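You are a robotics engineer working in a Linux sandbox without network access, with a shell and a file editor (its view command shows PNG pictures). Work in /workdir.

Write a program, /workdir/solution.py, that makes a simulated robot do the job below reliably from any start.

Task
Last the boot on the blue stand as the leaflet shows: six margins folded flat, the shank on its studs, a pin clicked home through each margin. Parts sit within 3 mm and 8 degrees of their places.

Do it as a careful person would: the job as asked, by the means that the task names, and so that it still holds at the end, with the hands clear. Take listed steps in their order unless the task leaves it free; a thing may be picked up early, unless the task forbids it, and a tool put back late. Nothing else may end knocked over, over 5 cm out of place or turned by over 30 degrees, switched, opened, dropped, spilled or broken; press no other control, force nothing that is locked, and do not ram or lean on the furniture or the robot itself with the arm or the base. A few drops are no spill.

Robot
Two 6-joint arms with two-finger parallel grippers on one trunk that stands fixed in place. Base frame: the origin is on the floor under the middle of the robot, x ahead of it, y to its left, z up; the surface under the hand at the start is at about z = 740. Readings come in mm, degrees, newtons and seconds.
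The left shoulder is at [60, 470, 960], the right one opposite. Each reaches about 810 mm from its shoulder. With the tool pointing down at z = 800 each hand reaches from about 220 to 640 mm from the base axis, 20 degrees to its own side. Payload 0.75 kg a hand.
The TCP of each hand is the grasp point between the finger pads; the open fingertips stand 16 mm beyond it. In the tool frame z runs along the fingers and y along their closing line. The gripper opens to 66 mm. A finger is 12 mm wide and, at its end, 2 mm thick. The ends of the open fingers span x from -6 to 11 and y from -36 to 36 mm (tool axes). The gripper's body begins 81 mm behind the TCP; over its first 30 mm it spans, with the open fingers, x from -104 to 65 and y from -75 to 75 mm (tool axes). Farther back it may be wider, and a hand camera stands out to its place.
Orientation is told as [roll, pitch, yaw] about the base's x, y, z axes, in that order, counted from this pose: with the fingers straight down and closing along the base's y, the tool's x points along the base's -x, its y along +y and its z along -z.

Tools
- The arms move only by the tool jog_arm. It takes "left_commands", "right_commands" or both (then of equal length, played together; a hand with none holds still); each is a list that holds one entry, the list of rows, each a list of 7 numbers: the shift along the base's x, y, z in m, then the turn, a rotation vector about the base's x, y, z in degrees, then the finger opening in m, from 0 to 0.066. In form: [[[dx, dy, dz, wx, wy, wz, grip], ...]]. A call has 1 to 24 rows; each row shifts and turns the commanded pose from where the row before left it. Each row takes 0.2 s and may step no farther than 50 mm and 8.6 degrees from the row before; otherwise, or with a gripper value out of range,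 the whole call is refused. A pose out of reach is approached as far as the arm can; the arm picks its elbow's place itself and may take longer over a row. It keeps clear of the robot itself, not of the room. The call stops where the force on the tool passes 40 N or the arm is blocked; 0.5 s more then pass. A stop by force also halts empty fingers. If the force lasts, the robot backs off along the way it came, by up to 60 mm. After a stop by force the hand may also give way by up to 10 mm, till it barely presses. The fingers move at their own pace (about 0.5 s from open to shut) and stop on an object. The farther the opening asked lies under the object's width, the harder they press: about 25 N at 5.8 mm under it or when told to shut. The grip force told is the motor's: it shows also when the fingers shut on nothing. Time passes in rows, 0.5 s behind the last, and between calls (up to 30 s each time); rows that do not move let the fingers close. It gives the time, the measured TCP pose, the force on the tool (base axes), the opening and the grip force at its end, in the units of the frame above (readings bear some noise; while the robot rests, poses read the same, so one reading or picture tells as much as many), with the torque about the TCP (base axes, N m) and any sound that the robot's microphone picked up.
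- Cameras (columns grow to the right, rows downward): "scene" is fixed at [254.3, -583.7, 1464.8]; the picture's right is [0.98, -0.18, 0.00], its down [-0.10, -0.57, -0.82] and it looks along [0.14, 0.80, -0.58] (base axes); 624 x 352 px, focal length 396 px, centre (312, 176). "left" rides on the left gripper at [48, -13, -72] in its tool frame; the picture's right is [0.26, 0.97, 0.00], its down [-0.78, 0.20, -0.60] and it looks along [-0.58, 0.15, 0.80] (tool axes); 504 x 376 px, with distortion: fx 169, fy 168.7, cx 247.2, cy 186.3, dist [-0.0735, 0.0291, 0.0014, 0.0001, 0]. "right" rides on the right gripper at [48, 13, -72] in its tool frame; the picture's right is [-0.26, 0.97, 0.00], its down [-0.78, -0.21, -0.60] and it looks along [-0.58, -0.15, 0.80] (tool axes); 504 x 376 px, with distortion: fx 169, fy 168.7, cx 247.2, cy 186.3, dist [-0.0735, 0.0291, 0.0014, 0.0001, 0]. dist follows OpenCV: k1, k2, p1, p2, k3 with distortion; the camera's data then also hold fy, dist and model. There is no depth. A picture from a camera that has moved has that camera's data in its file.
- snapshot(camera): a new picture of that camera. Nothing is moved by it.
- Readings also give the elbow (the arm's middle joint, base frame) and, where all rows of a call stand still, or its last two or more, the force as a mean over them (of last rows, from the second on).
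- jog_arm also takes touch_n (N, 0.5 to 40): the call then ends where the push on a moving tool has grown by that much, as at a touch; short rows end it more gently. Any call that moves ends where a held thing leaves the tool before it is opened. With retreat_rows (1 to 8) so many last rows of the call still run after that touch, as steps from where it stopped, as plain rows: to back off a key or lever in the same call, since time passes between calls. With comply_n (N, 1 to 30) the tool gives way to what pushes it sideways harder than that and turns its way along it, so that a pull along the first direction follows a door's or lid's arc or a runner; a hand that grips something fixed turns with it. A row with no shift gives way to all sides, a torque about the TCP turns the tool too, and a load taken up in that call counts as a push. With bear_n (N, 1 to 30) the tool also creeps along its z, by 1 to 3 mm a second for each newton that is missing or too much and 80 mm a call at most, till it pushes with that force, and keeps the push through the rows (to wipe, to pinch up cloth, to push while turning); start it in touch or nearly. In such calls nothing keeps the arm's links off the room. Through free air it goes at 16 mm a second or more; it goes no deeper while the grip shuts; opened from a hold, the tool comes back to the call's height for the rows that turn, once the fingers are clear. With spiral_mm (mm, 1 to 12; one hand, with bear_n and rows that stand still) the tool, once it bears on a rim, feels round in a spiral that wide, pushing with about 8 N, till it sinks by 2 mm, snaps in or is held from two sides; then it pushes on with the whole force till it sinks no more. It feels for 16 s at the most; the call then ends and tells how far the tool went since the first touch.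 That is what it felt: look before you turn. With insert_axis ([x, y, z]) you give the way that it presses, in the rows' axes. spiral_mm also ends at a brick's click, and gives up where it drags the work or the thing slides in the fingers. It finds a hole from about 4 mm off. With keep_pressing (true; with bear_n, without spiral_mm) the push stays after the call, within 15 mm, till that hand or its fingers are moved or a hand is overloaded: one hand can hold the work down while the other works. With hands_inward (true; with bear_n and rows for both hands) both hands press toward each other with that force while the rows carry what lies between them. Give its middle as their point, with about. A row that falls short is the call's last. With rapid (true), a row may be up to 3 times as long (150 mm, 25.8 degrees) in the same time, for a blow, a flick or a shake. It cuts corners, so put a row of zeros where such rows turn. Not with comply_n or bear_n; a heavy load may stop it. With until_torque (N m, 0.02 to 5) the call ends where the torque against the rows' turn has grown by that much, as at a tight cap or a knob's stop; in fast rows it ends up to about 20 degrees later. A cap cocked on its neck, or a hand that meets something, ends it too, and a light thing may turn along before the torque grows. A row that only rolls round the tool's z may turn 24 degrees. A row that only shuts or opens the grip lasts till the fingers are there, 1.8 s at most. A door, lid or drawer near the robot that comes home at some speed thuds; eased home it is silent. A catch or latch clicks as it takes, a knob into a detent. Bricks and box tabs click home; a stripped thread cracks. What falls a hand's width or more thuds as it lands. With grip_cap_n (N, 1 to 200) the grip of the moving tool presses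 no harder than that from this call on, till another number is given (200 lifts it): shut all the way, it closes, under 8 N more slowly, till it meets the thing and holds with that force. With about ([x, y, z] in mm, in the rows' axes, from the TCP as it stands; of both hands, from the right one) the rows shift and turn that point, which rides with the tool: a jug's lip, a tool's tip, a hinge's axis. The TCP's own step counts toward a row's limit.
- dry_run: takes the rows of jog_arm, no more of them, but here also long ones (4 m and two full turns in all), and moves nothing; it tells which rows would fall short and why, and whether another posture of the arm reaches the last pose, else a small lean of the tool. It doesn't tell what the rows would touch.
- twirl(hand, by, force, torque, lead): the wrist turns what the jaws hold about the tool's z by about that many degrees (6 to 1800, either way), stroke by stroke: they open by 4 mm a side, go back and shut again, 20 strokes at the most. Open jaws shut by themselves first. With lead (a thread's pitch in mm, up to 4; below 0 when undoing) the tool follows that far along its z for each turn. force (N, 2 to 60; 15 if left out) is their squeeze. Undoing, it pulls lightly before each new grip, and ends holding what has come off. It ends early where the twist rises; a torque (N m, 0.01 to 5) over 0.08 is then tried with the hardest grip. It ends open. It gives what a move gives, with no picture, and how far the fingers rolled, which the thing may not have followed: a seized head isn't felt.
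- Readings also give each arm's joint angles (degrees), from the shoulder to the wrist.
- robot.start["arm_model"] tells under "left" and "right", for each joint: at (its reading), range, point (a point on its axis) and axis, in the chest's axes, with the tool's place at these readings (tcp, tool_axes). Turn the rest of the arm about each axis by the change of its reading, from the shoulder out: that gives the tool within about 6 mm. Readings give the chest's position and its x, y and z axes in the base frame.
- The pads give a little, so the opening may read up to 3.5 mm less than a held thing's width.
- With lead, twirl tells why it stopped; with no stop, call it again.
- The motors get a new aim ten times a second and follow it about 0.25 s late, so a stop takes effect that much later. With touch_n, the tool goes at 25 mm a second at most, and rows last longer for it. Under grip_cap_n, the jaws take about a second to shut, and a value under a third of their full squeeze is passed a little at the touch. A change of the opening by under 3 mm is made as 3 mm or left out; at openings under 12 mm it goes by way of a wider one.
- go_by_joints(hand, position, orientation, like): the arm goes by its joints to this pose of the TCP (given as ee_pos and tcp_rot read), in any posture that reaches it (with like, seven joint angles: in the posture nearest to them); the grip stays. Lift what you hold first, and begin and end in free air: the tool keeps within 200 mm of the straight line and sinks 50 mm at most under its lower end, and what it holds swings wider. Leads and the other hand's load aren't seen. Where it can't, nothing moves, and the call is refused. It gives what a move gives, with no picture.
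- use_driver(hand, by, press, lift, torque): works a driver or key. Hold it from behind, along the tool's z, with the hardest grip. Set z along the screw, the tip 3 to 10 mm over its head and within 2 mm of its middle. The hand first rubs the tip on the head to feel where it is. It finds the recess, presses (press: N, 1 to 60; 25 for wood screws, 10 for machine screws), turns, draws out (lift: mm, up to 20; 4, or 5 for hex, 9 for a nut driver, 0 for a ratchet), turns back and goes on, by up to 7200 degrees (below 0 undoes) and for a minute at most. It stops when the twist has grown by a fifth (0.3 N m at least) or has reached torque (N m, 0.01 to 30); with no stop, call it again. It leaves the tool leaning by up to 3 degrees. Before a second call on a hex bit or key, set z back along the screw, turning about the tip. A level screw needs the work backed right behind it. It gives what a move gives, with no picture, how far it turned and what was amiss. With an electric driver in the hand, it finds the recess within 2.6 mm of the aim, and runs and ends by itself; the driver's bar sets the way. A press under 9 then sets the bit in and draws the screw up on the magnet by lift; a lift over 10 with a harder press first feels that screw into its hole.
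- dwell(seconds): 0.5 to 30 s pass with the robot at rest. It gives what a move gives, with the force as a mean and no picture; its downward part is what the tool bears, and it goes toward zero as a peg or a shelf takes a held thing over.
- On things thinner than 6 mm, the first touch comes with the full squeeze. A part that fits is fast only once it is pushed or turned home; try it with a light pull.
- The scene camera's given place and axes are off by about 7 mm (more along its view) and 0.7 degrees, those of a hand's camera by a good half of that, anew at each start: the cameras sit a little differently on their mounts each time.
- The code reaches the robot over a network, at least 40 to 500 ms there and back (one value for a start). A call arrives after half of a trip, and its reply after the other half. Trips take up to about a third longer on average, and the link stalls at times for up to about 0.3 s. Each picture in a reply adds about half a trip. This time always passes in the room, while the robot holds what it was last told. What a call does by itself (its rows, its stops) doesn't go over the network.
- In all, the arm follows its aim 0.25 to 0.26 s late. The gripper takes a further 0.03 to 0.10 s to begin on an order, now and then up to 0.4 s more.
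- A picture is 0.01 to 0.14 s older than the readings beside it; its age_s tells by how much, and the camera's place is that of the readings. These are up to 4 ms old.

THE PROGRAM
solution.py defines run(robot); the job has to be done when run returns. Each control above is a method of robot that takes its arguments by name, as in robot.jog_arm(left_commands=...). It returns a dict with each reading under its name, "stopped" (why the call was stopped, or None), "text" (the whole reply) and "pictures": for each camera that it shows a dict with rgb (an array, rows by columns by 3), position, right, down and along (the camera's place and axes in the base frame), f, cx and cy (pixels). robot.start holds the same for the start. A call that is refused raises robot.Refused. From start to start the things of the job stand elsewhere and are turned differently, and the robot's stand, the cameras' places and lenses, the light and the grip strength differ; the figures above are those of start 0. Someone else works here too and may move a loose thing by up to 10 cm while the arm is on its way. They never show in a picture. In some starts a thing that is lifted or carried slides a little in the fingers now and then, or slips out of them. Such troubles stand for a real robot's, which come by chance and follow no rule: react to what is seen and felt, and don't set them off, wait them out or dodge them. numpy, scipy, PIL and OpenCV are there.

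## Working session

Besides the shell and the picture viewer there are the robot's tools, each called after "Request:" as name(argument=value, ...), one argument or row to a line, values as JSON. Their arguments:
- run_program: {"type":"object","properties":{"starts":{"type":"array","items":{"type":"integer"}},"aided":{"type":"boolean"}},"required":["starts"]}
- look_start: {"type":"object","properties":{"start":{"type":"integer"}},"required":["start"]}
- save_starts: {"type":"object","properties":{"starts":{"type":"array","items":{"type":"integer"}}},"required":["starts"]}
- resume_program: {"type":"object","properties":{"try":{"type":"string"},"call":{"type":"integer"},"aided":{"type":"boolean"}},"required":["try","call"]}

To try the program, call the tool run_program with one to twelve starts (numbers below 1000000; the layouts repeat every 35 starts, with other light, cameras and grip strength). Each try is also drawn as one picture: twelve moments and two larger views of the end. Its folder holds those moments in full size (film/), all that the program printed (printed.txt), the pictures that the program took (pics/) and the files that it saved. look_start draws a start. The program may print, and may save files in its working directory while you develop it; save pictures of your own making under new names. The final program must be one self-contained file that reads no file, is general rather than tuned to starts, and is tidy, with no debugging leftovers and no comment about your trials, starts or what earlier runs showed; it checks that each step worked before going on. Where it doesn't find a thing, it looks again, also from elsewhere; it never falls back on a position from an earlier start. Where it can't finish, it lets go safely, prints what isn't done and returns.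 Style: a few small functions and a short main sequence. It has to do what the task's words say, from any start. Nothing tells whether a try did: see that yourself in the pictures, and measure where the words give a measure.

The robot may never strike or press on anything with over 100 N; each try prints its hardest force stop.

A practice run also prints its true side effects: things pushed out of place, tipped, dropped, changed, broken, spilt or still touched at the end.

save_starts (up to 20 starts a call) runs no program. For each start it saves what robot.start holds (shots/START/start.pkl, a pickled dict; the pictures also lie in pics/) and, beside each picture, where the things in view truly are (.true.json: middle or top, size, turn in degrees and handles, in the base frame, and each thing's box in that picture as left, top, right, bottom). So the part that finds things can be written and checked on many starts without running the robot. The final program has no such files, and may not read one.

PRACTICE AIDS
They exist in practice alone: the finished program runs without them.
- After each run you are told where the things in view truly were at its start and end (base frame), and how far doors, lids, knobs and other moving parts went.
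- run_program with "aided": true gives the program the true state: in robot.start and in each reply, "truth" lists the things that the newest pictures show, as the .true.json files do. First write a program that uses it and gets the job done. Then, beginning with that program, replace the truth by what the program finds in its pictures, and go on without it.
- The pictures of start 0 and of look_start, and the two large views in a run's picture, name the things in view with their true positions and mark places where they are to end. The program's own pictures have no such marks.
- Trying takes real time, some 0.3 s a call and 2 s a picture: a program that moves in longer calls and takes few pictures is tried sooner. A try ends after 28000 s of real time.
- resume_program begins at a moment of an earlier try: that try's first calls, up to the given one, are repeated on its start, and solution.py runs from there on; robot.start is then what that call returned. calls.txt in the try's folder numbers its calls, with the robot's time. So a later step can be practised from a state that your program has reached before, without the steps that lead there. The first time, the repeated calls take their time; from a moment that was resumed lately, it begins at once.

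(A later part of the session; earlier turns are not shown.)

```bash
cd /workdir && cat src/p7_job.py
```

```text
# ---------------------------------------------------------------- the steps of the job

# Where each margin is folded: on its hinge and beside its eyelet, in which a fingertip would catch.
HINGES = np.array([[-39.4, -43, 2], [-34.6, 10, 2], [-31.8, 43, 2], [38.6, -43, 2], [35, 10, 2], [32.4, 43, 2]])


def shut_fingers_over(room, places):
    """Bring the left hand's shut fingers over the first of these places. Gives tool axes that suit them all."""
    arm, distance = room.left, room.obstacles(but=places[-1])
    _, axes = cheapest(((sum(strain(arm, placed(TIP, at + 28 * UP, attitude(heading, tilt)), distance, 0) for at in places)
                         + ((tilt - 12) / 12) ** 2 + (heading / 60) ** 2, attitude(heading, tilt))
                        for heading, tilt in product(range(-90, 46, 15), range(5, 36, 10))),
                       'the left hand does not reach the sole')
    over = placed(TIP, places[0] + 28 * UP, axes)
    if arm.opening == 0 and norm(arm.tool.at - over.at) < 130 and norm(rotvec(arm.tool.axes @ axes.T)) < 20:
        arm.glide(over, step=15)
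    else:
        travel(arm, room, over)
        arm.grip(0)
    arm.settle(over, within=1.5)
    return axes


def fold(room, k):
    """Sweep a margin over with the shut fingers and press it down. True if it then lies low."""
    arm, inward = room.left, np.array([-np.sign(HINGES[k, 0]), 0, 0])
    outside, over, down = (room.boot(HINGES[k] + ahead * inward + height * UP)
                           for ahead, height in ((-15, 10), (6, 10), (12, 5)))
    axes = shut_fingers_over(room, [outside, down])
    tip = corner(arm.tool)
    arm.glide(placed(TIP, outside, axes), step=4)
    arm.glide(placed(TIP, over, axes), step=4, touching=True)
    arm.glide(placed(tip, down, axes), step=4, touching=True)
    arm.touch(tip)
    arm.press(-14 * UP, tip)
    height = arm.tool(tip)[2] - SOLE
    arm.rise(36)
    return height < 5


def covered(room, view, k):
    """Whether a margin covers the white insole to both sides of its hole."""
    grey = view.colours(room.boot(np.array([[DOTS[k] + [0, y, 2] for y in (-12, -8, 8, 12)],
                                            [[x, y, 0] for x in (-8, 8) for y in (-88, -80)]]))).mean(2)
    return np.median(grey[0]) < 0.6 * np.median(grey[1])


def fold_side(room, margins):
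    for _ in range(3):
        low = [fold(room, k) for k in margins]
        view = look(room.left, room, room.boot([0, -10, 0]), 150, held_like(-80, 10), 15)
        margins = [k for k, flat in zip(margins, low) if not (flat and covered(room, view, k))]
        if not margins:
            return
    raise Trouble('a margin will not lie flat')


def seek(room, clear, sinks):
    """Carry the held part to its berth and set it down from this height, at the likeliest spot left, till it sinks."""
    arm = room.left
    _, berth = easiest_berth(room, arm.kind, arm.held)
    home, drift = berth(arm.held.at), np.zeros(3)
    spots = level_grid(ORIGIN, (10, 5), 0.5).reshape(-1, 3)
    odds = (1 + norm(spots / [3.5, 2, 1]) ** 2) ** -2.5
    spots = spots @ rz(bearing(berth.axes[:, 1]) - 90).T
    travel(arm, room, berth.moved((clear + 20) * UP))
    for count in range(20):
        if count % 4 == 0:
            look_at_hold(arm)
        point = arm.held(arm.kind.ends[1] * (arm.kind is PIN))
        hole = placed(arm.held.at, home, berth.axes)(point)
        spot = spots[((norm(spots[:, None] - spots) < 1.6) @ odds).argmax()]
        over = placed(point, hole + spot - drift + (clear + 2) * UP, berth.axes)
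        arm.glide(over.moved(UP), step=4)
        arm.settle(over, point, 0.7)
        if norm(arm.tool(point) - over(point)) > 5:
            raise Trouble('the %s is held up over its place' % arm.kind.name)
        arm.glide(placed(point, over(point) - 5 * UP, arm.tool.axes), step=2, touching=True)
        if sinks(arm, point, hole[2]):
            return
        landed = (arm.tool(point) - hole) * [1, 1, 0]
        odds, drift = odds * (1 - 0.9 * np.exp(-(norm(spots - landed) / 1.8) ** 4)), drift + (landed - spot).clip(-2, 2) / 2
        arm.rise(7)
        check_hold(arm)
    raise Trouble('the %s does not go in' % arm.kind.name)


def shank_sinks(arm, point, seat):
    return arm.touch(point, 5.) - seat < 3.3


def push_straight(arm, point, axis, force):
    """Push down with a point of the tool, and steer it back to an upright axis: a pin that cocks in its hole jams."""
    aside = (axis - arm.tool(point)) * [1, 1, 0]
    arm.press(force * (aside / 28 - UP), point, aside=aside)


def click_in(arm, point, axis, least, floor=-np.inf):
    """Push a pin harder and harder and rock it round its axis. True once it has clicked or, since a click may go
    unheard, once it stands straight under a full push with the point of the tool below `floor`."""
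    pushes = [(force, ORIGIN) for force in range(least, 25, 3)]
    pushes += [(force, 2 * rz(way + 15 * force)[:, 0]) for force in (24, 27) for way in (0, 180, 90, 270)]
    for force, aside in pushes:
        push_straight(arm, point, axis + aside, force)
        if arm.clicked:
            arm.press(-min(force, 21) * UP, point)
            return True
        at = arm.tool(point)
        if arm.stopped or norm(at - axis) > 10:
            break
        if force >= 24 and norm((at - axis)[:2]) < 3 and floor - 4 < at[2] < floor:
            return True
    return False


def pin_sinks(arm, point, home):
    """Push harder while the pin's point is deeper than it could be beside the hole. A slide in the grip is allowed for."""
    start = arm.tool(point)
    for force, deep in ((6, 9.8), (9, 9.8), (12, 6.3)):
        arm.press(-force * UP, point)
        if arm.clicked:
            break
        if force == 12:
            arm.relax()
            look_at_hold(arm)
        at = arm.tool(arm.held(PIN.ends[1]))
        if at[2] - home > deep or norm((at - start)[:2]) > 4.5:
            return False
    if click_in(arm, point, arm.tool(point), 15):
        return True
    arm.relax()
    look_at_hold(arm)
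    return arm.tool(arm.held(PIN.ends[1]))[2] - home < 6.3


def finger_on(room, at):
    """Rest the lower corner of the shut fingers on something whose top is at this place. Gives that corner."""
    arm = room.left
    axes = shut_fingers_over(room, [at])
    tip = corner(arm.tool)
    arm.glide(placed(tip, at + 6 * UP, axes))
    arm.settle(placed(tip, at + 6 * UP, axes), tip)
    arm.touch(tip)
    return tip


def press_on(room, at, force):
    room.left.press(-force * UP, finger_on(room, at))
    room.left.rise()


def stud_shows(view, at):
    """Whether the brass of a stud stands out from the steel round this place."""
    patches = (view.colours(level_grid(at, half, 0.5)) for half in ((1.5, 1.5), (5, 7)))
    stud, ground = ((patch[..., :2].mean(2) - patch[..., 2]) / (patch.mean(2) + 30) for patch in patches)
    return stud.max() - np.median(ground) > 0.1


def set_shank(room):
    fetch(room, SHANK, locate_shank(room, room.shank))
    seek(room, 7, shank_sinks)
    let_go(room.left, 7)
    press_on(room, room.boot(SEAT + 3 * UP), 10)
    views = list(boot_views(room))
    seat = Pose(room.boot(SEAT), room.boot.axes @ rz(-90))
    score, seen = best_shank(views, seat, (8, 8), 0.5, range(8), range(-6, 7, 2))
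    studded = all(any(stud_shows(view, room.boot(stud + 2 * UP)) for view in views) for stud in DOTS[7:])
    if score < 1 or norm(seen.at - seat.at) > 4 or not studded:
        raise Trouble('the shank is not on its studs')
    room.seated = True


def next_pin(room):
    """The pose of the pin to go for. One left on the sole comes first; those on the block, which may shift, come last."""
    def rank(pin):
        return pin[2] < SOLE, sum(norm(pin - tried) < 15 for tried in room.tried), pin[2] > TRAY - 1, pin[0]
    if not room.pins:
        raise Trouble('no more pins are to be seen')
    at = min(room.pins, key=rank)
    room.tried.append(at)
    return locate_pin(room, at)


def stands_over(pin, home):
    return upright(pin) and norm((pin.at - home)[:2]) < 5 and abs(pin.at[2] - home[2]) < 9


def push_in(room, pin):
    """Fetch a pin and push it into the next hole."""
    fetch(room, PIN, pin)
    room.left.clicked = False
    seek(room, 11.5, pin_sinks)
    let_go(room.left)


def press_home(room, home):
    """Press on a pin that stands in its hole, till it is home."""
    arm, top = room.left, home + 12 * UP
    room.pins.append(home + 3 * UP)
    if not stands_over(locate_pin(room, room.pins[-1]), home):
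        raise Trouble('the pin does not stand in its hole')
    done = click_in(arm, finger_on(room, top), top, 6, floor=home[2] + 10.6)
    arm.rise()
    if not done:
        raise Trouble('the pin has not clicked')


def set_pin(room):
    hole, pin = next_hole(room), next_pin(room)
    home = room.boot(DOTS[hole] + HOME * UP)
    if not stands_over(pin, home):
        push_in(room, pin)
    if not room.left.clicked:
        press_home(room, home)
    room.pins = [pin for pin in room.pins if norm(pin - home) > 14]
    room.pinned.append(hole)
    room.left.clicked = False


def inspect(room):
    """Look at the finished work, and press again on a pin that stands high."""
    seen = triangulate(list(boot_views(room)))
    for hole in room.pinned:
        home = room.boot(DOTS[hole] + HOME * UP)
        pin = min(seen, key=lambda at: norm(at - home), default=ORIGIN)
        if norm(pin - home) > 12:
            print('the pin in hole %d has clicked, but the last look does not show it' % (hole + 1))
        elif pin[2] - home[2] > 2.5:
            press_on(room, home + 12 * UP, 18)


def prepare(room):
    survey(room, calibrate(room))


def free_hands(room):
    """Lay down whatever is held and take the hands away."""
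    for arm in room.arms:
        arm.relax()
        if joints_for(arm.shoulder, arm.tool.moved(HOVER)) is not None:
            arm.glide(arm.tool.moved(HOVER))
    for arm in room.arms:
        if arm.held:
            lay_down(arm, room)
        park(arm, room)


def persist(step, room, *details, attempts=8):
    """Do a step; when it goes wrong, free the hands, look round and begin it again."""
    for attempt in range(1, attempts + 1):
        try:
            if attempt > 1:
                room.rounds += 1
                free_hands(room)
                if room.shank:
                    look_round(room)
            return step(room, *details)
        except Trouble as trouble:
            print('%s, attempt %d: %s' % (step.__name__, attempt, trouble))
            if attempt == attempts:
                raise


def left_to_do(room):
    steps_left = {'folding the margins': not room.folded, 'the shank': not room.seated,
                  '%d of the pins' % (6 - len(room.pinned)): len(room.pinned) < 6, 'putting the block back': room.block_home}
    return [step for step, left in steps_left.items() if left]


def run(robot):
    room = Room(robot)
    try:
        persist(prepare, room, attempts=3)
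        persist(fold_side, room, [0, 1, 2])
        persist(fold_side, room, [3, 4, 5])
        room.folded = True
        persist(gather, room, attempts=13)
        persist(set_shank, room)
        for _ in range(6):
            persist(set_pin, room)
        inspect(room)
        if room.block_home:
            persist(return_block, room, attempts=2)
    except Exception as trouble:
        print('Stopped: %s. Not done: %s.' % (trouble, ', '.join(left_to_do(room)) or 'the last check'))
    try:
        persist(free_hands, room, attempts=3)
    except (Trouble, robot.Refused) as trouble:
        print('The hands are not parked, as %s.' % trouble)
```

```bash
cd /workdir && cat src/p3_see.py src/p4_cal.py
```

```text
# ---------------------------------------------------------------- seeing

SIGHT = np.array([-0.26, 0, 0.966])      # the middle of the camera's free view past the fingers, tool frame
# The insole's holes (near toe to heel, far toe to heel), the tack in its toe and its studs, told like the boot's boxes.
DOTS = np.array([[-29.1, -52.8, 0], [-23.8, 0.2, 0], [-19.7, 52.7, 0], [27.4, -52.9, 0], [24.1, 0.1, 0],
                 [20.5, 52.6, 0], [0.6, -91.4, -1], [0.23, -14.4, 3], [0.45, 52.6, 3]])


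class View:
    """A hand camera's picture, scaled so that the table is a middle grey. Its place follows the arm's calibration."""

    def __init__(self, arm, picture):
        self.arm, self.raw, rgb = arm, arm.raw.copy(), np.asarray(picture['rgb'], np.float32)
        arm.greys.append(np.median(rgb[:len(rgb) // 2], (0, 1)))
        self.rgb = np.float32(rgb * 115 / np.median(arm.greys, 0).clip(1))
        self.lens = np.array([[picture['f'], 0, picture['cx'] - 0.5],
                              [0, picture.get('fy', picture['f']), picture['cy'] - 0.5], [0, 0, 1]])
        self.dist = np.array(picture.get('dist', np.zeros(5)), float)

    def camera(self, error=None):
        error, mount = self.arm.error if error is None else error, self.arm.mount
        tool = chain(SHOULDER[self.arm.side] + error[12:], self.raw + error[:6])[0]
        return tool * Pose(mount.at + error[6:9], mount.axes @ turn(error[9:12]))

    def rays(self, pixels):
        """Directions in the camera's frame, scaled to a depth of 1."""
        seen = (np.reshape(pixels, (-1, 2)) - self.lens[:2, 2]) / np.diag(self.lens)[:2]
        flat = seen
        for _ in range(12):
            flat = flat + seen - self.distorted(flat)
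        return np.c_[flat, np.ones(len(flat))]

    def distorted(self, flat):
        k1, k2, p1, p2, k3 = self.dist
        x, y = flat[..., 0], flat[..., 1]
        r = np.minimum(x * x + y * y, 4.5)
        gain = 1 + r * (k1 + r * (k2 + r * k3))
        return np.stack([x * gain + 2 * p1 * x * y + p2 * (r + 2 * x * x),
                         y * gain + p1 * (r + 2 * y * y) + 2 * p2 * x * y], -1)

    def flat(self, points):
        local = self.camera().inverse()(points)
        return local[..., :2] / np.maximum(local[..., 2:], 1e-3)

    def pixels(self, points):
        return self.distorted(self.flat(points)) * np.diag(self.lens)[:2] + self.lens[:2, 2]

    def colours(self, points):
        """The picture's colours at these places (rows by columns by 3); black outside it."""
        pixels = self.pixels(points).clip(-9, 9999).astype(np.float32)
        return cv2.remap(self.rgb, pixels[..., 0], pixels[..., 1], cv2.INTER_LINEAR)

    def on_level(self, rays, height):
        camera = self.camera()
        rays = rays @ camera.axes.T
        return camera.at + rays * ((height - camera.at[2]) / np.minimum(rays[:, 2:], -1e-3))


def level_grid(middle, half, cell):
    """Places on a level rectangle, rows along x."""
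    x, y = (np.arange(-h, h + cell, cell) for h in half)
    return middle + np.stack(np.meshgrid(x, y, [0.], indexing='ij'), -1)[:, :, 0]


def dark_dots(view):
    """Rays to the small dark dots on white ground."""
    grey = view.rgb.mean(2)
    ground = cv2.morphologyEx(grey, cv2.MORPH_CLOSE, cv2.getStructuringElement(cv2.MORPH_ELLIPSE, (9, 9)))
    darkest = (grey == cv2.erode(grey, np.ones((5, 5)))) & (grey < 0.86 * ground) & (ground > 120)
    found = []
    for row, column in np.argwhere(darkest[7:-7, 7:-7]):
        patch = grey[row:row + 15, column:column + 15]
        shade = 0.4 * patch[7, 7] + 0.6 * ground[row + 7, column + 7] - patch
        labels, _ = ndimage.label(shade > 0, np.ones((3, 3)))
        dot = labels == labels[7, 7]
        if dot.sum() == dot[1:-1, 1:-1].sum():
            found.append(np.add(ndimage.center_of_mass(shade * dot), [row, column])[::-1])
    return view.rays(found)


Blob = namedtuple('Blob', 'view ray size outline')


def redness(colours):
    red, green, blue = np.moveaxis(colours, -1, 0)
    return np.minimum(red - green, red - 2 * green + blue)


def red_blobs(view):
    """The whole red patches: the ray to the middle, the solid angle and the outline at a depth of 1."""
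    chroma = redness(view.rgb)
    labels, _ = ndimage.label(ndimage.binary_dilation(cv2.blur(chroma / (view.rgb[..., 0] + 20), (2, 2)) > 0.3))
    found = []
    for k, box in enumerate(ndimage.find_objects(labels), 1):
        if any(s.start < 2 or s.stop > n - 2 or s.stop - s.start > 130 for s, n in zip(box, labels.shape)):
            continue
        box = tuple(slice(s.start - 2, s.stop + 2) for s in box)
        patch = chroma[box] * ndimage.binary_dilation(labels[box] == k)
        cover = patch / np.maximum(cv2.dilate(patch, np.ones((5, 5))), 0.3 * patch.max() + 1)
        mask = cv2.resize(cover, None, fx=6, fy=6, interpolation=cv2.INTER_LINEAR) > 0.5
        contours = cv2.findContours(mask.astype(np.uint8), cv2.RETR_EXTERNAL, cv2.CHAIN_APPROX_SIMPLE)[0]
        if mask.sum() < 36 * 5:
            continue
        hull = cv2.convexHull(max(contours, key=cv2.contourArea))[:, 0]
        outline = view.rays((hull + 0.5) / 6 - 0.5 + [box[1].start, box[0].start])[:, :2]
        m = cv2.moments((outline * 100).astype(np.float32))
        if m['m00'] > 0:
            ray = np.array([m['m10'] / m['m00'] / 100, m['m01'] / m['m00'] / 100, 1])
            found.append(Blob(view, ray, m['m00'] / 1e4 / norm(ray) ** 3, outline))
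    return found


def pin_sized(blob, point):
    return 70 < blob.size * norm(point - blob.view.camera().at) ** 2 < 380


def triangulate(views):
    """The places of the pins that two or more of these pictures agree on, the surest first."""
    blobs = [blob for view in views for blob in red_blobs(view)]
    eyes = np.array([blob.view.camera().at for blob in blobs])
    rays = np.array([unit(blob.view.camera().axes @ blob.ray) for blob in blobs])

    def meeting(ids):
        across = np.eye(3) - rays[ids, :, None] * rays[ids, None]
        return np.linalg.solve(across.sum(0) + 1e-9 * np.eye(3), np.einsum('nij,nj->i', across, eyes[ids]))

    def witnesses(point):
        miss = norm(np.cross(point - eyes, rays)) / (3 + 0.012 * norm(point - eyes))
        return [(k, miss[k]) for k in np.flatnonzero(miss < 1) if pin_sized(blobs[k], point)]
    options = []
    for i, j in combinations(range(len(blobs)), 2):
        if blobs[i].view is not blobs[j].view and rays[i] @ rays[j] < 0.99:
            point = meeting([i, j])
            if -8 < point[2] - TABLE < 40 or 0 < point[2] - SOLE < 25:
                seen = witnesses(point)
                options.append((sum(1.5 - miss for _, miss in seen) - abs(point[2] - TABLE - 6) / 400, [k for k, _ in seen]))
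    pins, used = [], set()
    for _, ids in sorted(options, reverse=True):
        if len({blobs[k].view for k in ids}) >= 2 and not used & set(ids):
            used |= set(ids)
            point = meeting(ids)
            if all(norm(point - other) > 14 for other in pins):
                pins.append(point)
    return pins


def viewpoint(arm, room, target, far, prefer, margin=20.):
    """The cost and the pose of a clear place for the tool that shows the target from about that far."""
    distance, best = room.obstacles(but=target), (np.inf, None)
    for heading, tilt, farther in product(range(-180, 180, 20), range(-30, 61, 10), (1, 1.4, 2)):
        tool = placed(arm.mount.at + far * farther * SIGHT, target, attitude(heading, tilt))
        cost = prefer(tool) + 8 * (farther - 1)
        if cost < best[0]:
            line = np.linspace(target, tool(arm.mount.at), 16)[3:]
            cost += strain(arm, tool, distance, 66, margin) + 3 * np.maximum(0, 1 - distance(line) / 12).sum()
            best = min(best, (cost, tool), key=lambda option: option[0])
    return best


def look(arm, room, target, far, prefer, margin=20.):
    _, tool = cheapest([viewpoint(arm, room, target, far, prefer, margin)], 'the %s camera gets no view' % arm.side)
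    arm.opening = 66.
    travel(arm, room, tool)
    return arm.snap()


def held_like(heading, tilt):
    return lambda tool: (norm(rotvec(tool.axes @ attitude(heading, tilt).T)) / 14) ** 2


def from_above(target, earlier):
    """Prefer steep views that differ from the earlier ones."""
    sights = np.array([unit(target - view.camera().at) for view in earlier]).reshape(-1, 3)

    def prefer(tool):
        sight = tool.axes @ SIGHT
        return 12 * (1 + sight[2]) + 25 * (np.maximum(0, 0.7 - norm(sights - sight)) ** 2).sum()
    return prefer


# ---------------------------------------------------------------- calibration

def pair_up(seen, mean, cov):
    """The likeliest pairs of seen and expected points, whose errors hang together by `cov`, and their log odds."""
    marks = np.arange(len(mean))

    def odds(mean, cov):
        own = cov.reshape(len(mean), 2, -1, 2)[marks, :, marks]
        miss = seen[:, None] - mean
        return -np.einsum('smi,mij,smj->sm', miss, np.linalg.inv(own), miss) / 2 - np.log(150 * np.sqrt(np.linalg.det(own)))

    def grown(i, j, mean, cov):
        total, pairs, gains = 0, [], odds(mean, cov)
        while not pairs or gains[i, j] > -2:
            total, pairs, own = total + gains[i, j], pairs + [(i, j)], slice(2 * j, 2 * j + 2)
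            pull = cov[:, own] @ np.linalg.inv(cov[own, own])
            mean, cov = mean + (pull @ (seen[i] - mean[j])).reshape(-1, 2), cov - 0.9999 * pull @ cov[own]
            gains = odds(mean, cov)
            gains[[i for i, _ in pairs]] = gains[:, [j for _, j in pairs]] = -np.inf
            i, j = np.unravel_index(gains.argmax(), gains.shape)
        return total, pairs
    return max((grown(i, j, mean, cov) for i, j in np.argwhere(odds(mean, cov) > -8)), default=(0, []))


class Calibration:
    """Fits the arms' errors, the boot's pose and the pins' places to all that the cameras saw of them."""
    SPREAD = [2.5, 1.5, 1.5, 2.5, 2.5, 2.5, 5, 5, 6, 0.5, 0.5, 0.5, 4, 4, 3]

    def __init__(self, room):
        self.room, self.sightings = room, []
        self.guess = self.x = np.r_[np.zeros(30), room.boot.at[:2], bearing(room.boot.axes[:, 0])]
        self.spread = np.r_[self.SPREAD, self.SPREAD, 20, 20, 5]
        self.cov = np.diag(self.spread ** 2)

    def add_pins(self, pins):
        for x, y, _ in pins:
            self.guess, self.x = np.r_[self.guess, x, y, TABLE + 6.2], np.r_[self.x, x, y, TABLE + 6.2]
            self.spread = np.r_[self.spread, 8, 8, 1]
            self.cov = linalg.block_diag(self.cov, np.diag([9, 9, 9]))

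    def expected(self, x, view, ids):
        """Where marks lie from a camera, and how vague their directions are. The insole's dots count first, then the pins."""
        marks = np.vstack([Pose(np.r_[x[30:32], SOLE], rz(x[32]))(DOTS), x[33:].reshape(-1, 3)])
        local = view.camera(x[:15] if view.arm is self.room.left else x[15:30]).inverse()(marks[ids])
        return unit(local), 0.0012 + np.where(ids < 7, 0.05, 0.3) / norm(local)

    def misses(self, x):
        out = []
        for view, rays, ids in self.sightings:
            expected, vague = self.expected(x, view, ids)
            out += list(((expected - rays) / vague[:, None]).ravel())
        return np.r_[(x - self.guess) / self.spread, out / (1 + np.square(out) / 4) ** 0.25]

    def sight(self, view, rays, ids, least):
        """Find these marks among a picture's rays and fit anew, if the log odds reach `least`. Gives how many were found."""
        expected, vague = self.expected(self.x, view, ids)
        slopes = optimize.approx_fprime(self.x, lambda x: self.expected(x, view, ids)[0][:, :2].ravel(), 1e-3)
        cov = 2 * slopes @ self.cov @ slopes.T + np.diag(np.repeat(vague + 0.003, 2) ** 2)
        odds, pairs = pair_up(unit(rays)[:, :2], expected[:, :2] + 9 * (expected[:, 2:] < 0), cov)
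        if odds < least:
            return 0
        self.sightings.append((view, unit(rays)[[i for i, _ in pairs]], ids[[j for _, j in pairs]]))
        fit = optimize.least_squares(self.misses, self.x, x_scale=self.spread, max_nfev=14, ftol=1e-3)
        room, self.x, self.cov = self.room, fit.x, np.linalg.inv(fit.jac.T @ fit.jac)
        room.left.error, room.right.error = fit.x[:30].reshape(2, 15)
        room.boot, room.pins = Pose(np.r_[fit.x[30:32], SOLE], rz(fit.x[32])), list(fit.x[33:].reshape(-1, 3))
        return len(pairs)

    def sight_dots(self, view):
        return self.sight(view, dark_dots(view), np.arange(len(DOTS)), 8)

    def sight_pins(self, view):
        rays = [blob.ray for blob in red_blobs(view) if pin_sized(blob, view.on_level(blob.ray[None], TABLE + 8)[0])]
        return self.sight(view, np.reshape(rays, (-1, 3)), len(DOTS) + np.arange(len(self.x) // 3 - 11), 2)


def find_boot(room):
    """Set the boot's rough pose from a picture of its white insole in the dark upper."""
    cells = level_grid(ORIGIN, (60, 150), 3.)
    for at, heading in (([420, 220, 1100], 0), ([400, 80, 1080], -25), ([470, 330, 1090], -10)):
        travel(room.left, room, Pose(np.array(at, float), attitude(heading, 15)))
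        grid = level_grid(np.array([470, at[1] - 30, SOLE]), (190, 360), 3.)
        grey, best = room.left.snap().colours(grid).mean(2), (0,)
        for yaw in range(-24, 25, 6):
            x, y, _ = np.moveaxis(cells @ rz(yaw), 2, 0)
            oval = (np.abs(x) / (29 - 0.05 * y)) ** 3 + (np.abs(y + 8) / 107) ** 3
            pattern = np.where(oval < 1, 1., np.where(oval < 3, -1., -0.2)).astype(np.float32)
            _, score, _, (column, row) = cv2.minMaxLoc(cv2.matchTemplate(grey, pattern, cv2.TM_CCOEFF_NORMED))
            best = max(best, (score, yaw, row, column))
        if best[0] > 0.5:
            room.boot = Pose(grid[best[2], best[3]] - cells[0, 0], rz(best[1]))
            return
    raise Trouble('the boot is not to be seen')


def calibrate_on_boot(room):
    """Find the boot and calibrate the left arm on its insole. Begins anew if the first pictures disagree."""
    holds = [(-50, 10), (0, 0), (-100, 20), (-140, -10), (-70, 40), (-20, -20), (50, -10), (40, 30), (10, 40),
             (-30, 30), (-90, 0), (20, 15), (-40, -10), (-110, 30)]
    for first in range(3):
        room.left.error, room.boot, good = np.zeros(15), None, 0
        find_boot(room)
        calibration = Calibration(room)
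        for count, hold in enumerate(holds[first:] + holds[:first]):
            far, margin = (165, 35) if good < 4 else (140, 12)
            good += calibration.sight_dots(look(room.left, room, room.boot([0, -10, 0]), far, held_like(*hold), margin)) > 0
            if good == 10 or count - good > 3:
                break
        if good > 7:
            return calibration
    raise Trouble('the holes in the insole are not to be seen')


def calibrate(room):
    """Calibrate the left arm on the boot, then both arms on the pins. Gives wide pictures of the table."""
    calibration = calibrate_on_boot(room)
    views = list(overviews(room.left, room))
    calibration.add_pins(loose_pins(room, views))
    if len(calibration.x) < 42:
        raise Trouble('too few pins are to be seen')
    for view in views:
        calibration.sight_pins(view)
    count = 0
    for view in overviews(room.right, room):
        count += calibration.sight_pins(view)
        views.append(view)
    near = sorted(room.pins, key=lambda pin: norm(pin - [330, -200, TABLE]))[:2]
    for pin, hold in zip(near * 3, ((90, 20), (130, -10), (40, 40), (20, -20), (-30, 25), (-50, -10))):
        count += calibration.sight_pins(look(room.right, room, pin, 130 if count > 8 else 200, held_like(*hold), 25))
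    if count < 12:
        raise Trouble('the right camera finds too few pins to calibrate on')
    return views
```

```bash
cd /workdir && cat src/p5_find.py; cat src/dbg.py src/t2.py dev/ed.py dev/sum.sh
```

```text
# ---------------------------------------------------------------- finding the parts

# Places on the table, told from the boot, with the hand's heading and tilt for a wide look at them.
OVERVIEWS = {'left': [(100, -90, -80, 20), (-120, 80, -40, 0), (-120, -60, -10, 0), (-130, -200, -70, 0), (20, -300, -40, 20),
                      (-60, -370, -10, 20)],
             'right': [(-110, -380, 10, 0), (40, -340, 40, 15), (-100, -220, 70, 10), (90, -200, 70, 30)]}
RIMS = np.array([[x, 5.7 * np.cos(a * RAD), 5.7 * np.sin(a * RAD)] for x in (-9.6, 9.6) for a in range(0, 360, 15)])
SPOKES = np.array([rz(a)[:2, 0] for a in range(0, 360, 20)]).T
SQUARE = np.array([rz(a)[:2, 0] / np.abs(rz(a)[:2, 0]).max() for a in range(0, 360, 6)])


def overviews(arm, room):
    swing = np.sin(np.array([1.3, 2.2, 4.1]) * room.rounds)
    for x, y, heading, tilt in OVERVIEWS[arm.side]:
        target = room.boot([x + 30 * swing[0], y + 50 * swing[1], TABLE - SOLE])
        yield look(arm, room, target, 290, held_like(heading + 25 * swing[2], tilt), 35)


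def loose_pins(room, views):
    """The places of the pins that are in no hole of the boot, the surest first."""
    def loose(at):
        x, y, _ = room.boot.inverse()(at)
        return -240 < x < 240 and -560 < y < 260 and all(norm(at - room.boot(DOTS[k] + 13 * UP)) > 10 for k in room.pinned)
    return [at for at in triangulate(views) if loose(at)][:6 - len(room.pinned)]


def blob_at(view, point, within):
    """The red patch nearest to the line of sight to a pin, in a list of one or none."""
    camera = view.camera()

    def miss(blob):
        return norm(np.cross(point - camera.at, unit(camera.axes @ blob.ray)))
    return sorted((blob for blob in red_blobs(view) if miss(blob) < within and pin_sized(blob, point)), key=miss)[:1]


def outline_miss(blob, pin):
    """How a patch differs from the outline of this pin's head: by a shift at a depth of 1, and in shape, in pixels."""
    miss = (blob.outline @ SPOKES).max(0) - (blob.view.flat(pin(RIMS)) @ SPOKES).max(0)
    shift = SPOKES @ miss * 2 / len(miss)
    return shift, (miss - shift @ SPOKES - 0.9 * miss.mean()) * blob.view.lens[0, 0]


def in_tray(pin):
    """Whether a pin lies in the block's tray, whose wall hides its lower side and leaves the fingers little room."""
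    return -1 < pin.at[2] - TRAY < 6 and abs(pin.axes[2, 0]) < 0.3


def fit_pin(blobs, at):
    """The pose of the pin's head that fits these patches best, and how many pixels it misses their shape by."""
    def pose(x):
        return Pose(x[:3], rz(x[3]) @ ry(x[4]))

    def misses(x):
        shifts, shapes = zip(*(outline_miss(blob, pose(x)) for blob in blobs))
        return np.r_[np.ravel(shapes), np.ravel(shifts) * 250, (x[:3] - at) / 20, np.sin(2 * x[4] * RAD) * 2]
    fits = [optimize.least_squares(misses, np.r_[at, start], loss='soft_l1', f_scale=0.5, x_scale=[1, 1, 1, 5, 5], ftol=1e-4,
                                   max_nfev=30) for start in ((0, 0), (45, 0), (90, 0), (135, 0), (0, 85))]
    fit = min(fits, key=lambda fit: fit.cost)
    pin = pose(fit.x)
    if in_tray(pin):
        pin = pose(np.r_[fit.x[:2], TRAY, fit.x[3], 0])
    elif abs(pin.axes[2, 0]) < 0.15:
        pin = pose(np.r_[fit.x[:4], 0])
    return pin, np.abs(fit.fun[:len(blobs) * SPOKES.shape[1]]).mean()


def shaft(view, pin):
    """How plainly a thin bright or dark line stands out from the head along its first axis."""
    sight = unit(pin.at - view.camera().at)
    away = pin.axes[:, 0] @ sight
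    hidden = 11.5 + 6 * max(away, 0) / np.sqrt(1.001 - away ** 2)
    if hidden > 17 or away < -0.75:
        return 0.
    line = pin(np.outer(np.linspace(hidden, 19, 8), [1, 0, 0]))
    strip = view.colours(line + np.arange(-4, 4.1, 0.5)[:, None, None] * unit(np.cross(pin.axes[:, 0], sight)))
    shade = np.log(strip.mean((1, 2)) + 20)
    steps_up = np.array([shade[5:-5] - shade[:-10], shade[5:-5] - shade[10:]])
    return max(0., steps_up.min(0).max(), (-steps_up).min(0).max())


def spot_pin(view, pin, axes):
    """The pin's pose as this one picture corrects it, along the first two of these axes."""
    plane = Pose(pin.at, axes)
    eye, rims = plane.inverse()(view.camera().at), (plane.inverse() * pin)(RIMS)
    shadow = (rims + (rims - eye) * rims[:, 2:] / (eye[2] - rims[:, 2:]))[:, 1::-1]
    pattern = cv2.fillConvexPoly(np.zeros((241, 241), np.float32), cv2.convexHull(np.int32(4 * shadow + 120.5)), 1)
    pattern -= cv2.blur(pattern, (21, 21))
    colours = view.colours(plane(level_grid(ORIGIN, (38, 38), 0.25)))
    red = (redness(colours) / (colours[..., 0] + 20)).clip(0, 0.6)
    _, score, _, (column, row) = cv2.minMaxLoc(cv2.matchTemplate(red, pattern, cv2.TM_CCORR))
    if score < 0.03 * np.abs(pattern).sum() or min(row, column, 64 - row, 64 - column) < 2:
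        raise Trouble('the pin is not where it was')
    return Pose(plane([row / 4 - 8, column / 4 - 8, 0]), pin.axes)


def block_outline(grow):
    """Points round the block's foot and round its top."""
    x, y = (SQUARE * [52 + grow, 75 + grow] + [0, -45]).T
    return np.vstack([np.c_[x, y, np.full(len(x), -22)], np.c_[x, y, np.where(y < -48, -2, -16)]])


def woodiness(colours):
    return (-np.diff(colours).max(-1) / (colours[..., 0] + 20) / 0.15).clip(0, 1)


def spot_block(room, views, guess):
    """Note the block's pose as these pictures correct a guess, if they show enough of its outline."""
    seen = guess
    for step in (6, 2, 0.7):
        poses = [seen * Pose(step * np.array([x, y, 0]), rz(0.6 * step * spin))
                 for x, y, spin in product(range(-4, 5), repeat=3)]
        inner, outer = (np.array([pose(outline) for pose in poses]) for outline in map(block_outline, (-step - 1, step + 1)))
        scores = np.mean([woodiness(view.colours(inner)) - woodiness(view.colours(outer)) for view in views], (0, 2))
        seen = poses[scores.argmax()]
    room.block = seen if scores.max() > 0.18 else room.block or guess


def nearer_arm(room, at):
    """The arm that gets the easier close look at a place; the left one if there is little in it."""
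    return min(room.arms, key=lambda arm: viewpoint(arm, room, at, 115, from_above(at, []), 15)[0] + 2 * (arm is room.right))


def locate_pin(room, at):
    """Look at a pin from near till its pose is plain, and which end is its point."""
    arm, views, blobs = nearer_arm(room, at), [], []
    for _ in range(5):
        views.append(look(arm, room, at, 115, from_above(at, views), 15))
        blobs += blob_at(views[-1], at, 12)
        if len(views) - len(blobs) > 1:
            break
        if len(blobs) > 1:
            pin, miss = fit_pin(blobs, at)
            ways = [pin, pin * Pose(ORIGIN, rz(180))]
            ahead, behind = (sum(shaft(blob.view, way) for blob in blobs) + 0.2 * (way.axes[2, 0] < -0.8) for way in ways)
            if miss < 1 and abs(ahead - behind) > 0.12 / (len(blobs) - 1) + 0.3 * min(ahead, behind):
                if room.block:
                    spot_block(room, views, room.block)
                return ways[int(behind > ahead)]
    raise Trouble('a pin is not plain to see')


def edge_field(views, plane, half, cell):
    """The edges that these pictures show on a plane (strength by cos and sin of twice their angle), and the tint."""
    grid, total, weights = plane(level_grid(ORIGIN, half, cell)), 0, 1e-12
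    for view in views:
        image = np.sqrt(view.colours(grid))
        slope = ((cv2.Sobel(image, -1, 0, 1) + 1j * cv2.Sobel(image, -1, 1, 0)) ** 2).sum(2) / (8 * cell) ** 2
        edge = slope / (np.abs(slope) + 0.25 * np.sqrt(np.abs(slope)) + 1e-9)
        lit = cv2.blur(image.max(2), (int(20 / cell) | 1,) * 2).clip(0, 10)
        weight = (lit ** 6 / norm(grid - view.camera().at) ** 3)[..., None]
        total = total + weight * np.dstack([edge.real, edge.imag, np.ptp(image, axis=2) / (image.max(2) + 1)])
        weights = weights + weight
    return np.float32(total / (weights + 0.002))


def shank_score(field, cell):
    """How plainly a shank shows at each cell of an edge field, lying along its rows' direction."""
    def mean(layer, x, y, length, width):
        blurred = cv2.blur(layer, (int(width / cell) | 1, int(length / cell) | 1))
        return cv2.warpAffine(blurred, np.float32([[1, 0, -y / cell], [0, 1, -x / cell]]), blurred.shape[::-1])
    crosswise, tint = field
    sides = [-mean(crosswise, x, y, 40, 0) for x in (-22, 22) for y in (-6.5, 6.5)]
    caps = [mean(crosswise, x, 0, 0, 7) for x in (-47.6, 47.6)]
    holes = [mean(crosswise, x, 0, 0, 2) for x in (-35.6, -31.4, 31.4, 35.6)]
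    beyond = [-mean(crosswise, x, y, 8, 0) for x in (-55, 55) for y in (-6.5, 6.5)]
    score = np.mean(sides, 0) + np.min(sides, 0) + np.mean(caps, 0) + np.mean(holes, 0) - np.mean(beyond, 0).clip(0)
    return score * (1 - 3 * mean(tint, 0, 0, 84, 8)).clip(0)


def best_shank(views, plane, reach, cell, rises=(0,), spins=(0,)):
    """The score and the pose of the likeliest shank within reach of a plane's middle, at these heights and turns."""
    half, options = cell * np.ceil((norm(np.array(reach)) + 64) / cell), []
    places = level_grid(ORIGIN, (half, half), cell)
    for rise in rises:
        field = edge_field(views, plane.moved(rise * UP), (half, half), cell)
        for spin in spins:
            spun = places @ rz(spin).T
            turned = cv2.remap(field, *np.float32((spun[..., 1::-1] + half) / cell).transpose(2, 0, 1), cv2.INTER_LINEAR)
            score = shank_score((turned[..., :2] @ np.float32(rz(2 * spin)[:2, 0]), turned[..., 2]), cell)
            score *= (np.abs(spun[..., :2]) <= reach).all(2)
            options.append((score.max(), plane.moved(rise * UP) * Pose(spun.reshape(-1, 3)[score.argmax()], rz(spin))))
    return max(options, key=lambda option: option[0])


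def spot_shank(view, shank, axes):
    """The shank's pose as this one picture corrects it. In the fingers it may show too faintly for that."""
    score, seen = best_shank([view], Pose(shank.at, axes), (9, 4), 0.5)
    if score < 0.6 and not view.arm.held:
        raise Trouble('the shank is not where it was')
    return seen if score > 1.2 else shank


def locate_shank(room, shank):
    """Look at the shank from near, for its exact pose."""
    arm, views = nearer_arm(room, shank.at), []
    for _ in range(2):
        views.append(look(arm, room, shank.at, 125, from_above(shank.at, views), 15))
    _, shank = best_shank(views, shank, (15, 15), 1., range(-4, 5, 2), range(-12, 13, 2))
    score, shank = best_shank(views, shank, (3, 3), 0.5, range(-2, 3), np.arange(-2, 2.1, 0.5))
    if score < 1.1:
        raise Trouble('the shank is not plain to see')
    return shank


def boot_views(room):
    for heading, tilt in ((-80, 5), (-10, 10), (-45, 35)):
        yield look(room.left, room, room.boot([0, 5, 0]), 140, held_like(heading, tilt), 15)


def survey(room, views):
    """Note where the loose pins lie, and the shank unless it is seated: on its rails, the table or the sole.
    On the sole it has to show more plainly, since the margins' edges look like it."""
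    room.pins = loose_pins(room, views)
    if not room.seated:
        places = [([0, -130, RAILS - SOLE], (200, 330)), ([0, -130, TABLE + 2 - SOLE], (200, 360)), ([0, 0, 5], (30, 70))]
        found = [best_shank(views, Pose(room.boot(at), np.eye(3)), reach, 2., spins=range(-177, 0, 6)) for at, reach in places]
        score, room.shank = max(found, key=lambda option: option[0] - 0.15 * (option[1].at[2] > SOLE))
        if score > 0.65 and abs(room.shank.at[2] - RAILS) < 1:
            spot_block(room, views, room.shank)
    if room.block:
        spot_block(room, views, room.block)


def look_round(room):
    """Survey the table anew, from other places than the last time."""
    survey(room, [*boot_views(room), *overviews(room.left, room), *overviews(room.right, room)])


# ---- development harness (not part of the final program)
import pickle, time, signal, traceback, functools
np.set_printoptions(precision=2, suppress=True, linewidth=190)
LOG = dict(views=[], moves=[], notes=[], start=None)
STATE = dict(truth=None, clock=0., calls=0, t0=time.time(), arms={})
def note(*a): print('[%d %.0fs]' % (STATE['calls'], STATE['clock']), *a)
class Spy:
    def __init__(s, robot): s.r = robot; s.start = robot.start; s.Refused = robot.Refused
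    def jog_arm(s, **kw):
        r = s.r.jog_arm(**kw); STATE['calls'] += 1; STATE['clock'] = r['clock']; side = list(kw)[0].split('_')[0]
        extra = [k for k in r['text'].split('\n') if k.split(':')[0].split('_')[0].split(' ')[0] not in ('clock', 'left', 'right', 'chest', 'stops') or 'short' in k]
        if extra: note('TEXT', str(extra)[:260])
        STATE['force'] = r[side + '_wrist_force']; STATE['reply'] = r
        return r
    def snapshot(s, camera):
        r = s.r.snapshot(camera=camera); STATE['calls'] += 1; STATE['truth'] = r.get('truth'); STATE['pic'] = r['pictures'][camera]; return r
_read, _snap, _init = Arm.read, Arm.snap, Arm.__init__
def init(s, robot, side): _init(s, robot, side); STATE['arms'][side] = s
def read(s, r):
    _read(s, r)
    if hasattr(s, 'aim'): LOG['moves'].append(dict(side=s.side, call=STATE['calls'], aim=s.aim.copy(), raw=s.raw.copy(), error=s.error.copy(), force=np.array(r[s.side + '_wrist_force']), torque=np.array(r[s.side + '_wrist_torque']), width=s.width, opening=s.opening, way=s.way.copy()))
def snap(s):
    v = _snap(s); import sys; v.k = len(LOG['views']); f = sys._getframe(1)
    pic = dict(STATE['pic']); pic['rgb'] = cv2.imencode('.png', np.ascontiguousarray(pic['rgb']))[1]
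    LOG['views'].append(dict(side=s.side, call=STATE['calls'], raw=s.raw.copy(), error=s.error.copy(), mount=tuple(s.mount), pic=pic, truth=STATE['truth'], width=s.width, by=f.f_code.co_name + '<' + f.f_back.f_code.co_name))
    return v
Arm.read, Arm.snap, Arm.__init__ = read, snap, init
def guard(main):
    def run(robot):
        def bang(*a): raise KeyboardInterrupt('watchdog')
        signal.signal(signal.SIGALRM, bang); signal.alarm(3000)
        LOG['start'] = robot.start.get('truth')
        try: main(Spy(robot))
        except BaseException: print(traceback.format_exc())
        note('END real %.0f s, cpu %.0f s, %d pictures' % (time.time() - STATE['t0'], time.process_time(), len(LOG['views'])))
        LOG['errors'] = {k: a.error for k, a in STATE['arms'].items()}
        pickle.dump(LOG, open('log.pkl', 'wb')); print(' ' * 1900)
    return run
def traced(name, show):
    f = globals()[name]
    @functools.wraps(f)
    def g(*a, **k):
        try: r = f(*a, **k)
        except Trouble as e:
            if not hasattr(e, 'told'): note('  TROUBLE in', name, e)
            e.told = 1; raise
        t = show(r, *a, **k)
        if t is not None: note(name, t)
        return r
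    globals()[name] = g; return g
def ps(p): return '%s y%.0f e%.0f' % (p.at.round(1), bearing(p.axes[:, 0]), np.arcsin(np.clip(p.axes[2, 0], -1, 1)) / RAD)
def truth(word, at):
    T = [t for t in STATE['truth'] or [] if word in t['name']]
    if not T: return ''
    t = min(T, key=lambda t: norm(t['centre'] - at)); return 'TRUE %s y%s t%s' % (t['centre'], t['yaw'], t['tilt'])
def att(t): return 'h%.0f t%.0f' % (bearing(np.cross(t.axes[:, 1], UP)), np.arcsin(np.clip(-t.axes[2, 0], -1, 1)) / RAD)
def vk(): return 'v%d' % (len(LOG['views']) - 1)
traced('calibrate', lambda r, room: '%s %s boot %s' % (room.left.error, room.right.error, ps(room.boot)))
traced('survey', lambda r, room, views: '%s shank %s block %s pins %s' % (vk(), ps(room.shank), room.block and ps(room.block), np.array(room.pins).round().tolist()))
traced('fold', lambda r, room, k: None if r else '%d NOT LOW' % k)
traced('covered', lambda r, room, v, k: None if r else '%d NOT COVERED' % k)
traced('fold_side', lambda r, room, m: '%s %s' % (vk(), [t['now'] for t in STATE['truth'] or [] if 'now' in t]))
traced('fit_pin', lambda r, blobs, at: None if r[1] < 0.7 else 'miss %.2f %s' % (r[1], ps(r[0])))
_bs = best_shank
def best_shank(views, *a, **k):
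    r = _bs(views, *a, **k); note('  best_shank', len(views), '%.2f' % r[0], ps(r[1])); return r
_sh = shaft
def shaft(v, p): r = _sh(v, p); STATE.setdefault('sh', []).append(round(float(r), 2)); return r
def pop(k): return STATE.pop(k, None)
traced('locate_pin', lambda r, room, at: '%s %s shaft %s %s' % (vk(), ps(r), pop('sh'), truth('lasting pin', r.at)))
traced('locate_shank', lambda r, room, s: '%s %s %s' % (vk(), ps(r), truth('shank', r.at)))
traced('spot_pin', lambda r, v, p, ax: '%s by %s %s' % (vk(), ((r.at - p.at) @ p.axes).round(1), '' if not v.arm.held else 'at %s %s' % (r(np.array([6., 0, 0])).round(1), truth('lasting pin', r.at))))
traced('spot_shank', lambda r, v, p, ax: '%s by %s' % (vk(), ((r.at - p.at) @ p.axes).round(1)))
PIN = PIN._replace(spot=spot_pin); SHANK = SHANK._replace(spot=spot_shank, locate=locate_shank)
traced('take', lambda r, arm, room, kind, part, tool: 'NOT HELD %s %s' % (arm.side, att(tool)) if not r else '%s %s w%.1f held %s a%.0f %s' % (arm.side, att(tool), arm.width, arm.held.at.round(1), lean(arm.held), truth(kind.name.replace('pin', 'lasting pin'), arm.tool.at)))
traced('lay_down', lambda r, arm, room: '%s %s %s' % (arm.side, att(arm.tool), ps(r)))
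traced('cheapest', lambda r, o, t: None if r[0] < 12 else 'cost %.1f (%s)' % (r[0], t))
traced('stud_shows', lambda r, v, at: 'v%d %s' % (v.k, r))
traced('shank_sinks', lambda r, arm, p, z: '%s %.1f at %s' % (r, arm.tool(p)[2] - z, (arm.tool(p) - ROOM[0].boot(SEAT))[:2].round(1)))
_press, _touch = Arm.press, Arm.touch
def press(s, force, point, ahead=0.5, aside=ORIGIN): _press(s, force, point, ahead, aside); STATE.setdefault('pr', []).append((round(float(-force[2])), s.tool(point)[2]))
def touch(s, point, force=6.):
    pop('pr'); r = _touch(s, point, force); note('  touch', s.side, [round(float(z), 1) for _, z in pop('pr')]); return r
Arm.press, Arm.touch = press, touch
_ps = pin_sinks
def pin_sinks(arm, p, z):
    pop('pr'); h = ROOM[0].boot(DOTS[next_hole(ROOM[0])]); a = arm.tool(p) - h; r = _ps(arm, p, z); note('  depth', round(float(arm.tool(arm.held(PIN.ends[1]))[2] - z), 1))
    note('pin_sinks', r, att(arm.tool), 'from', a[:2].round(1), 'to', (arm.tool(p) - h)[:2].round(1), ' '.join('%d:%.1f' % (f, y - z) for f, y in pop('pr'))); return r
traced('rake', lambda r, room, pin: str(pin.round()))
for n in ('set_pin', 'gather', 'set_shank', 'look_round', 'free_hands'): traced(n, lambda *a, **k: None)
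ROOM = []
_room = Room.__init__
def room_init(s, robot): _room(s, robot); ROOM.append(s)
Room.__init__ = room_init
_tri = triangulate
def triangulate(views):
    r = _tri(views)
    if len(ROOM[0].pinned) == 6: note('final', np.array([ROOM[0].boot.inverse()(p) for p in r if p[2] > 900]).round(1).tolist())
    return r
_run = run
def main(robot):
    _run(robot); room = ROOM[0]; LOG['boot'] = tuple(room.boot)
    note('DONE' if len(room.pinned) == 6 else 'NOT DONE')
run = guard(main)
traced('hold_block', lambda r, arm, room, pin: '%s %s lever %.2f at %s F %s' % (arm.side, att(arm.tool), leverage(room, arm.tool(TIP), pin), arm.tool(TIP).round(1), STATE['force']))
traced('pull_out', lambda r, arm, room, pin: '%s open %.0f %s' % (ps(r), arm.opening, ' '.join('%d:%.1f' % (-f, y - pin.at[2]) for f, y in pop('pr') or [])))
traced('shift_block', lambda r, room, way: '%s tip %s' % (att(room.right.tool), room.right.tool(TIP).round(1)))


_push = push_straight
def push_straight(arm, point, axis, force):
    _push(arm, point, axis, force); STATE.setdefault('pu', []).append((force, arm.tool(point), STATE['force'][2]))
_click_in = click_in
def click_in(arm, point, axis, least, floor=-np.inf):
    pop('pu'); a = arm.tool(point) - axis; r = _click_in(arm, point, axis, least, floor); h = ROOM[0].boot(DOTS[next_hole(ROOM[0])]); t = ''
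    if not arm.held or not r:
        rep = arm.robot.r.snapshot(camera='left'); T = [t for t in rep.get('truth') or [] if 'lasting pin' in t['name'] and norm(t['centre'][:2] - h[:2]) < 14]
        t = T and 'TRUE z%s t%s' % (T[0]['centre'][2], T[0]['tilt'])
    note('click_in', 'grip' if arm.held else 'tip', r, 'CLICK' if arm.clicked else 'SILENT', t, 'from', a.round(1), ' '.join('%d:%.1f,%.1f,%.1f' % (f, *(p - axis)) for f, p, _ in pop('pu')))
    return r
def sub(f,a,b):
    f='/workdir/src/'+f; s=open(f).read(); assert s.count(a)==1,(f,a,s.count(a)); open(f,'w').write(s.replace(a,b))
def func(f,name,new):
    "replace a top-level function"
    import re
    f='/workdir/src/'+f; s=open(f).read(); m=re.search(r'^def %s\(.*?(?=\n\n\n|\Z)'%name,s,re.S|re.M); assert m,name
    open(f,'w').write(s[:m.start()]+new.strip('\n')+s[m.end():]+('\n\n\n' if m.end()==len(s) else ''))
#!/bin/sh
# compact digest of tries
for r in /workdir/runs/$1*; do echo "== $r"; grep '^\[' $r/printed.txt | grep 'TROUBLE\|TEXT\|cost\|_sinks False\|shank_sinks\|DONE\|END\|NOT\|press_on\|miss' | grep -v 'heard: snap' | sed 's/ (the readings are.*//; s/, approached as far as the arm can//' | cut -c1-150; done
```

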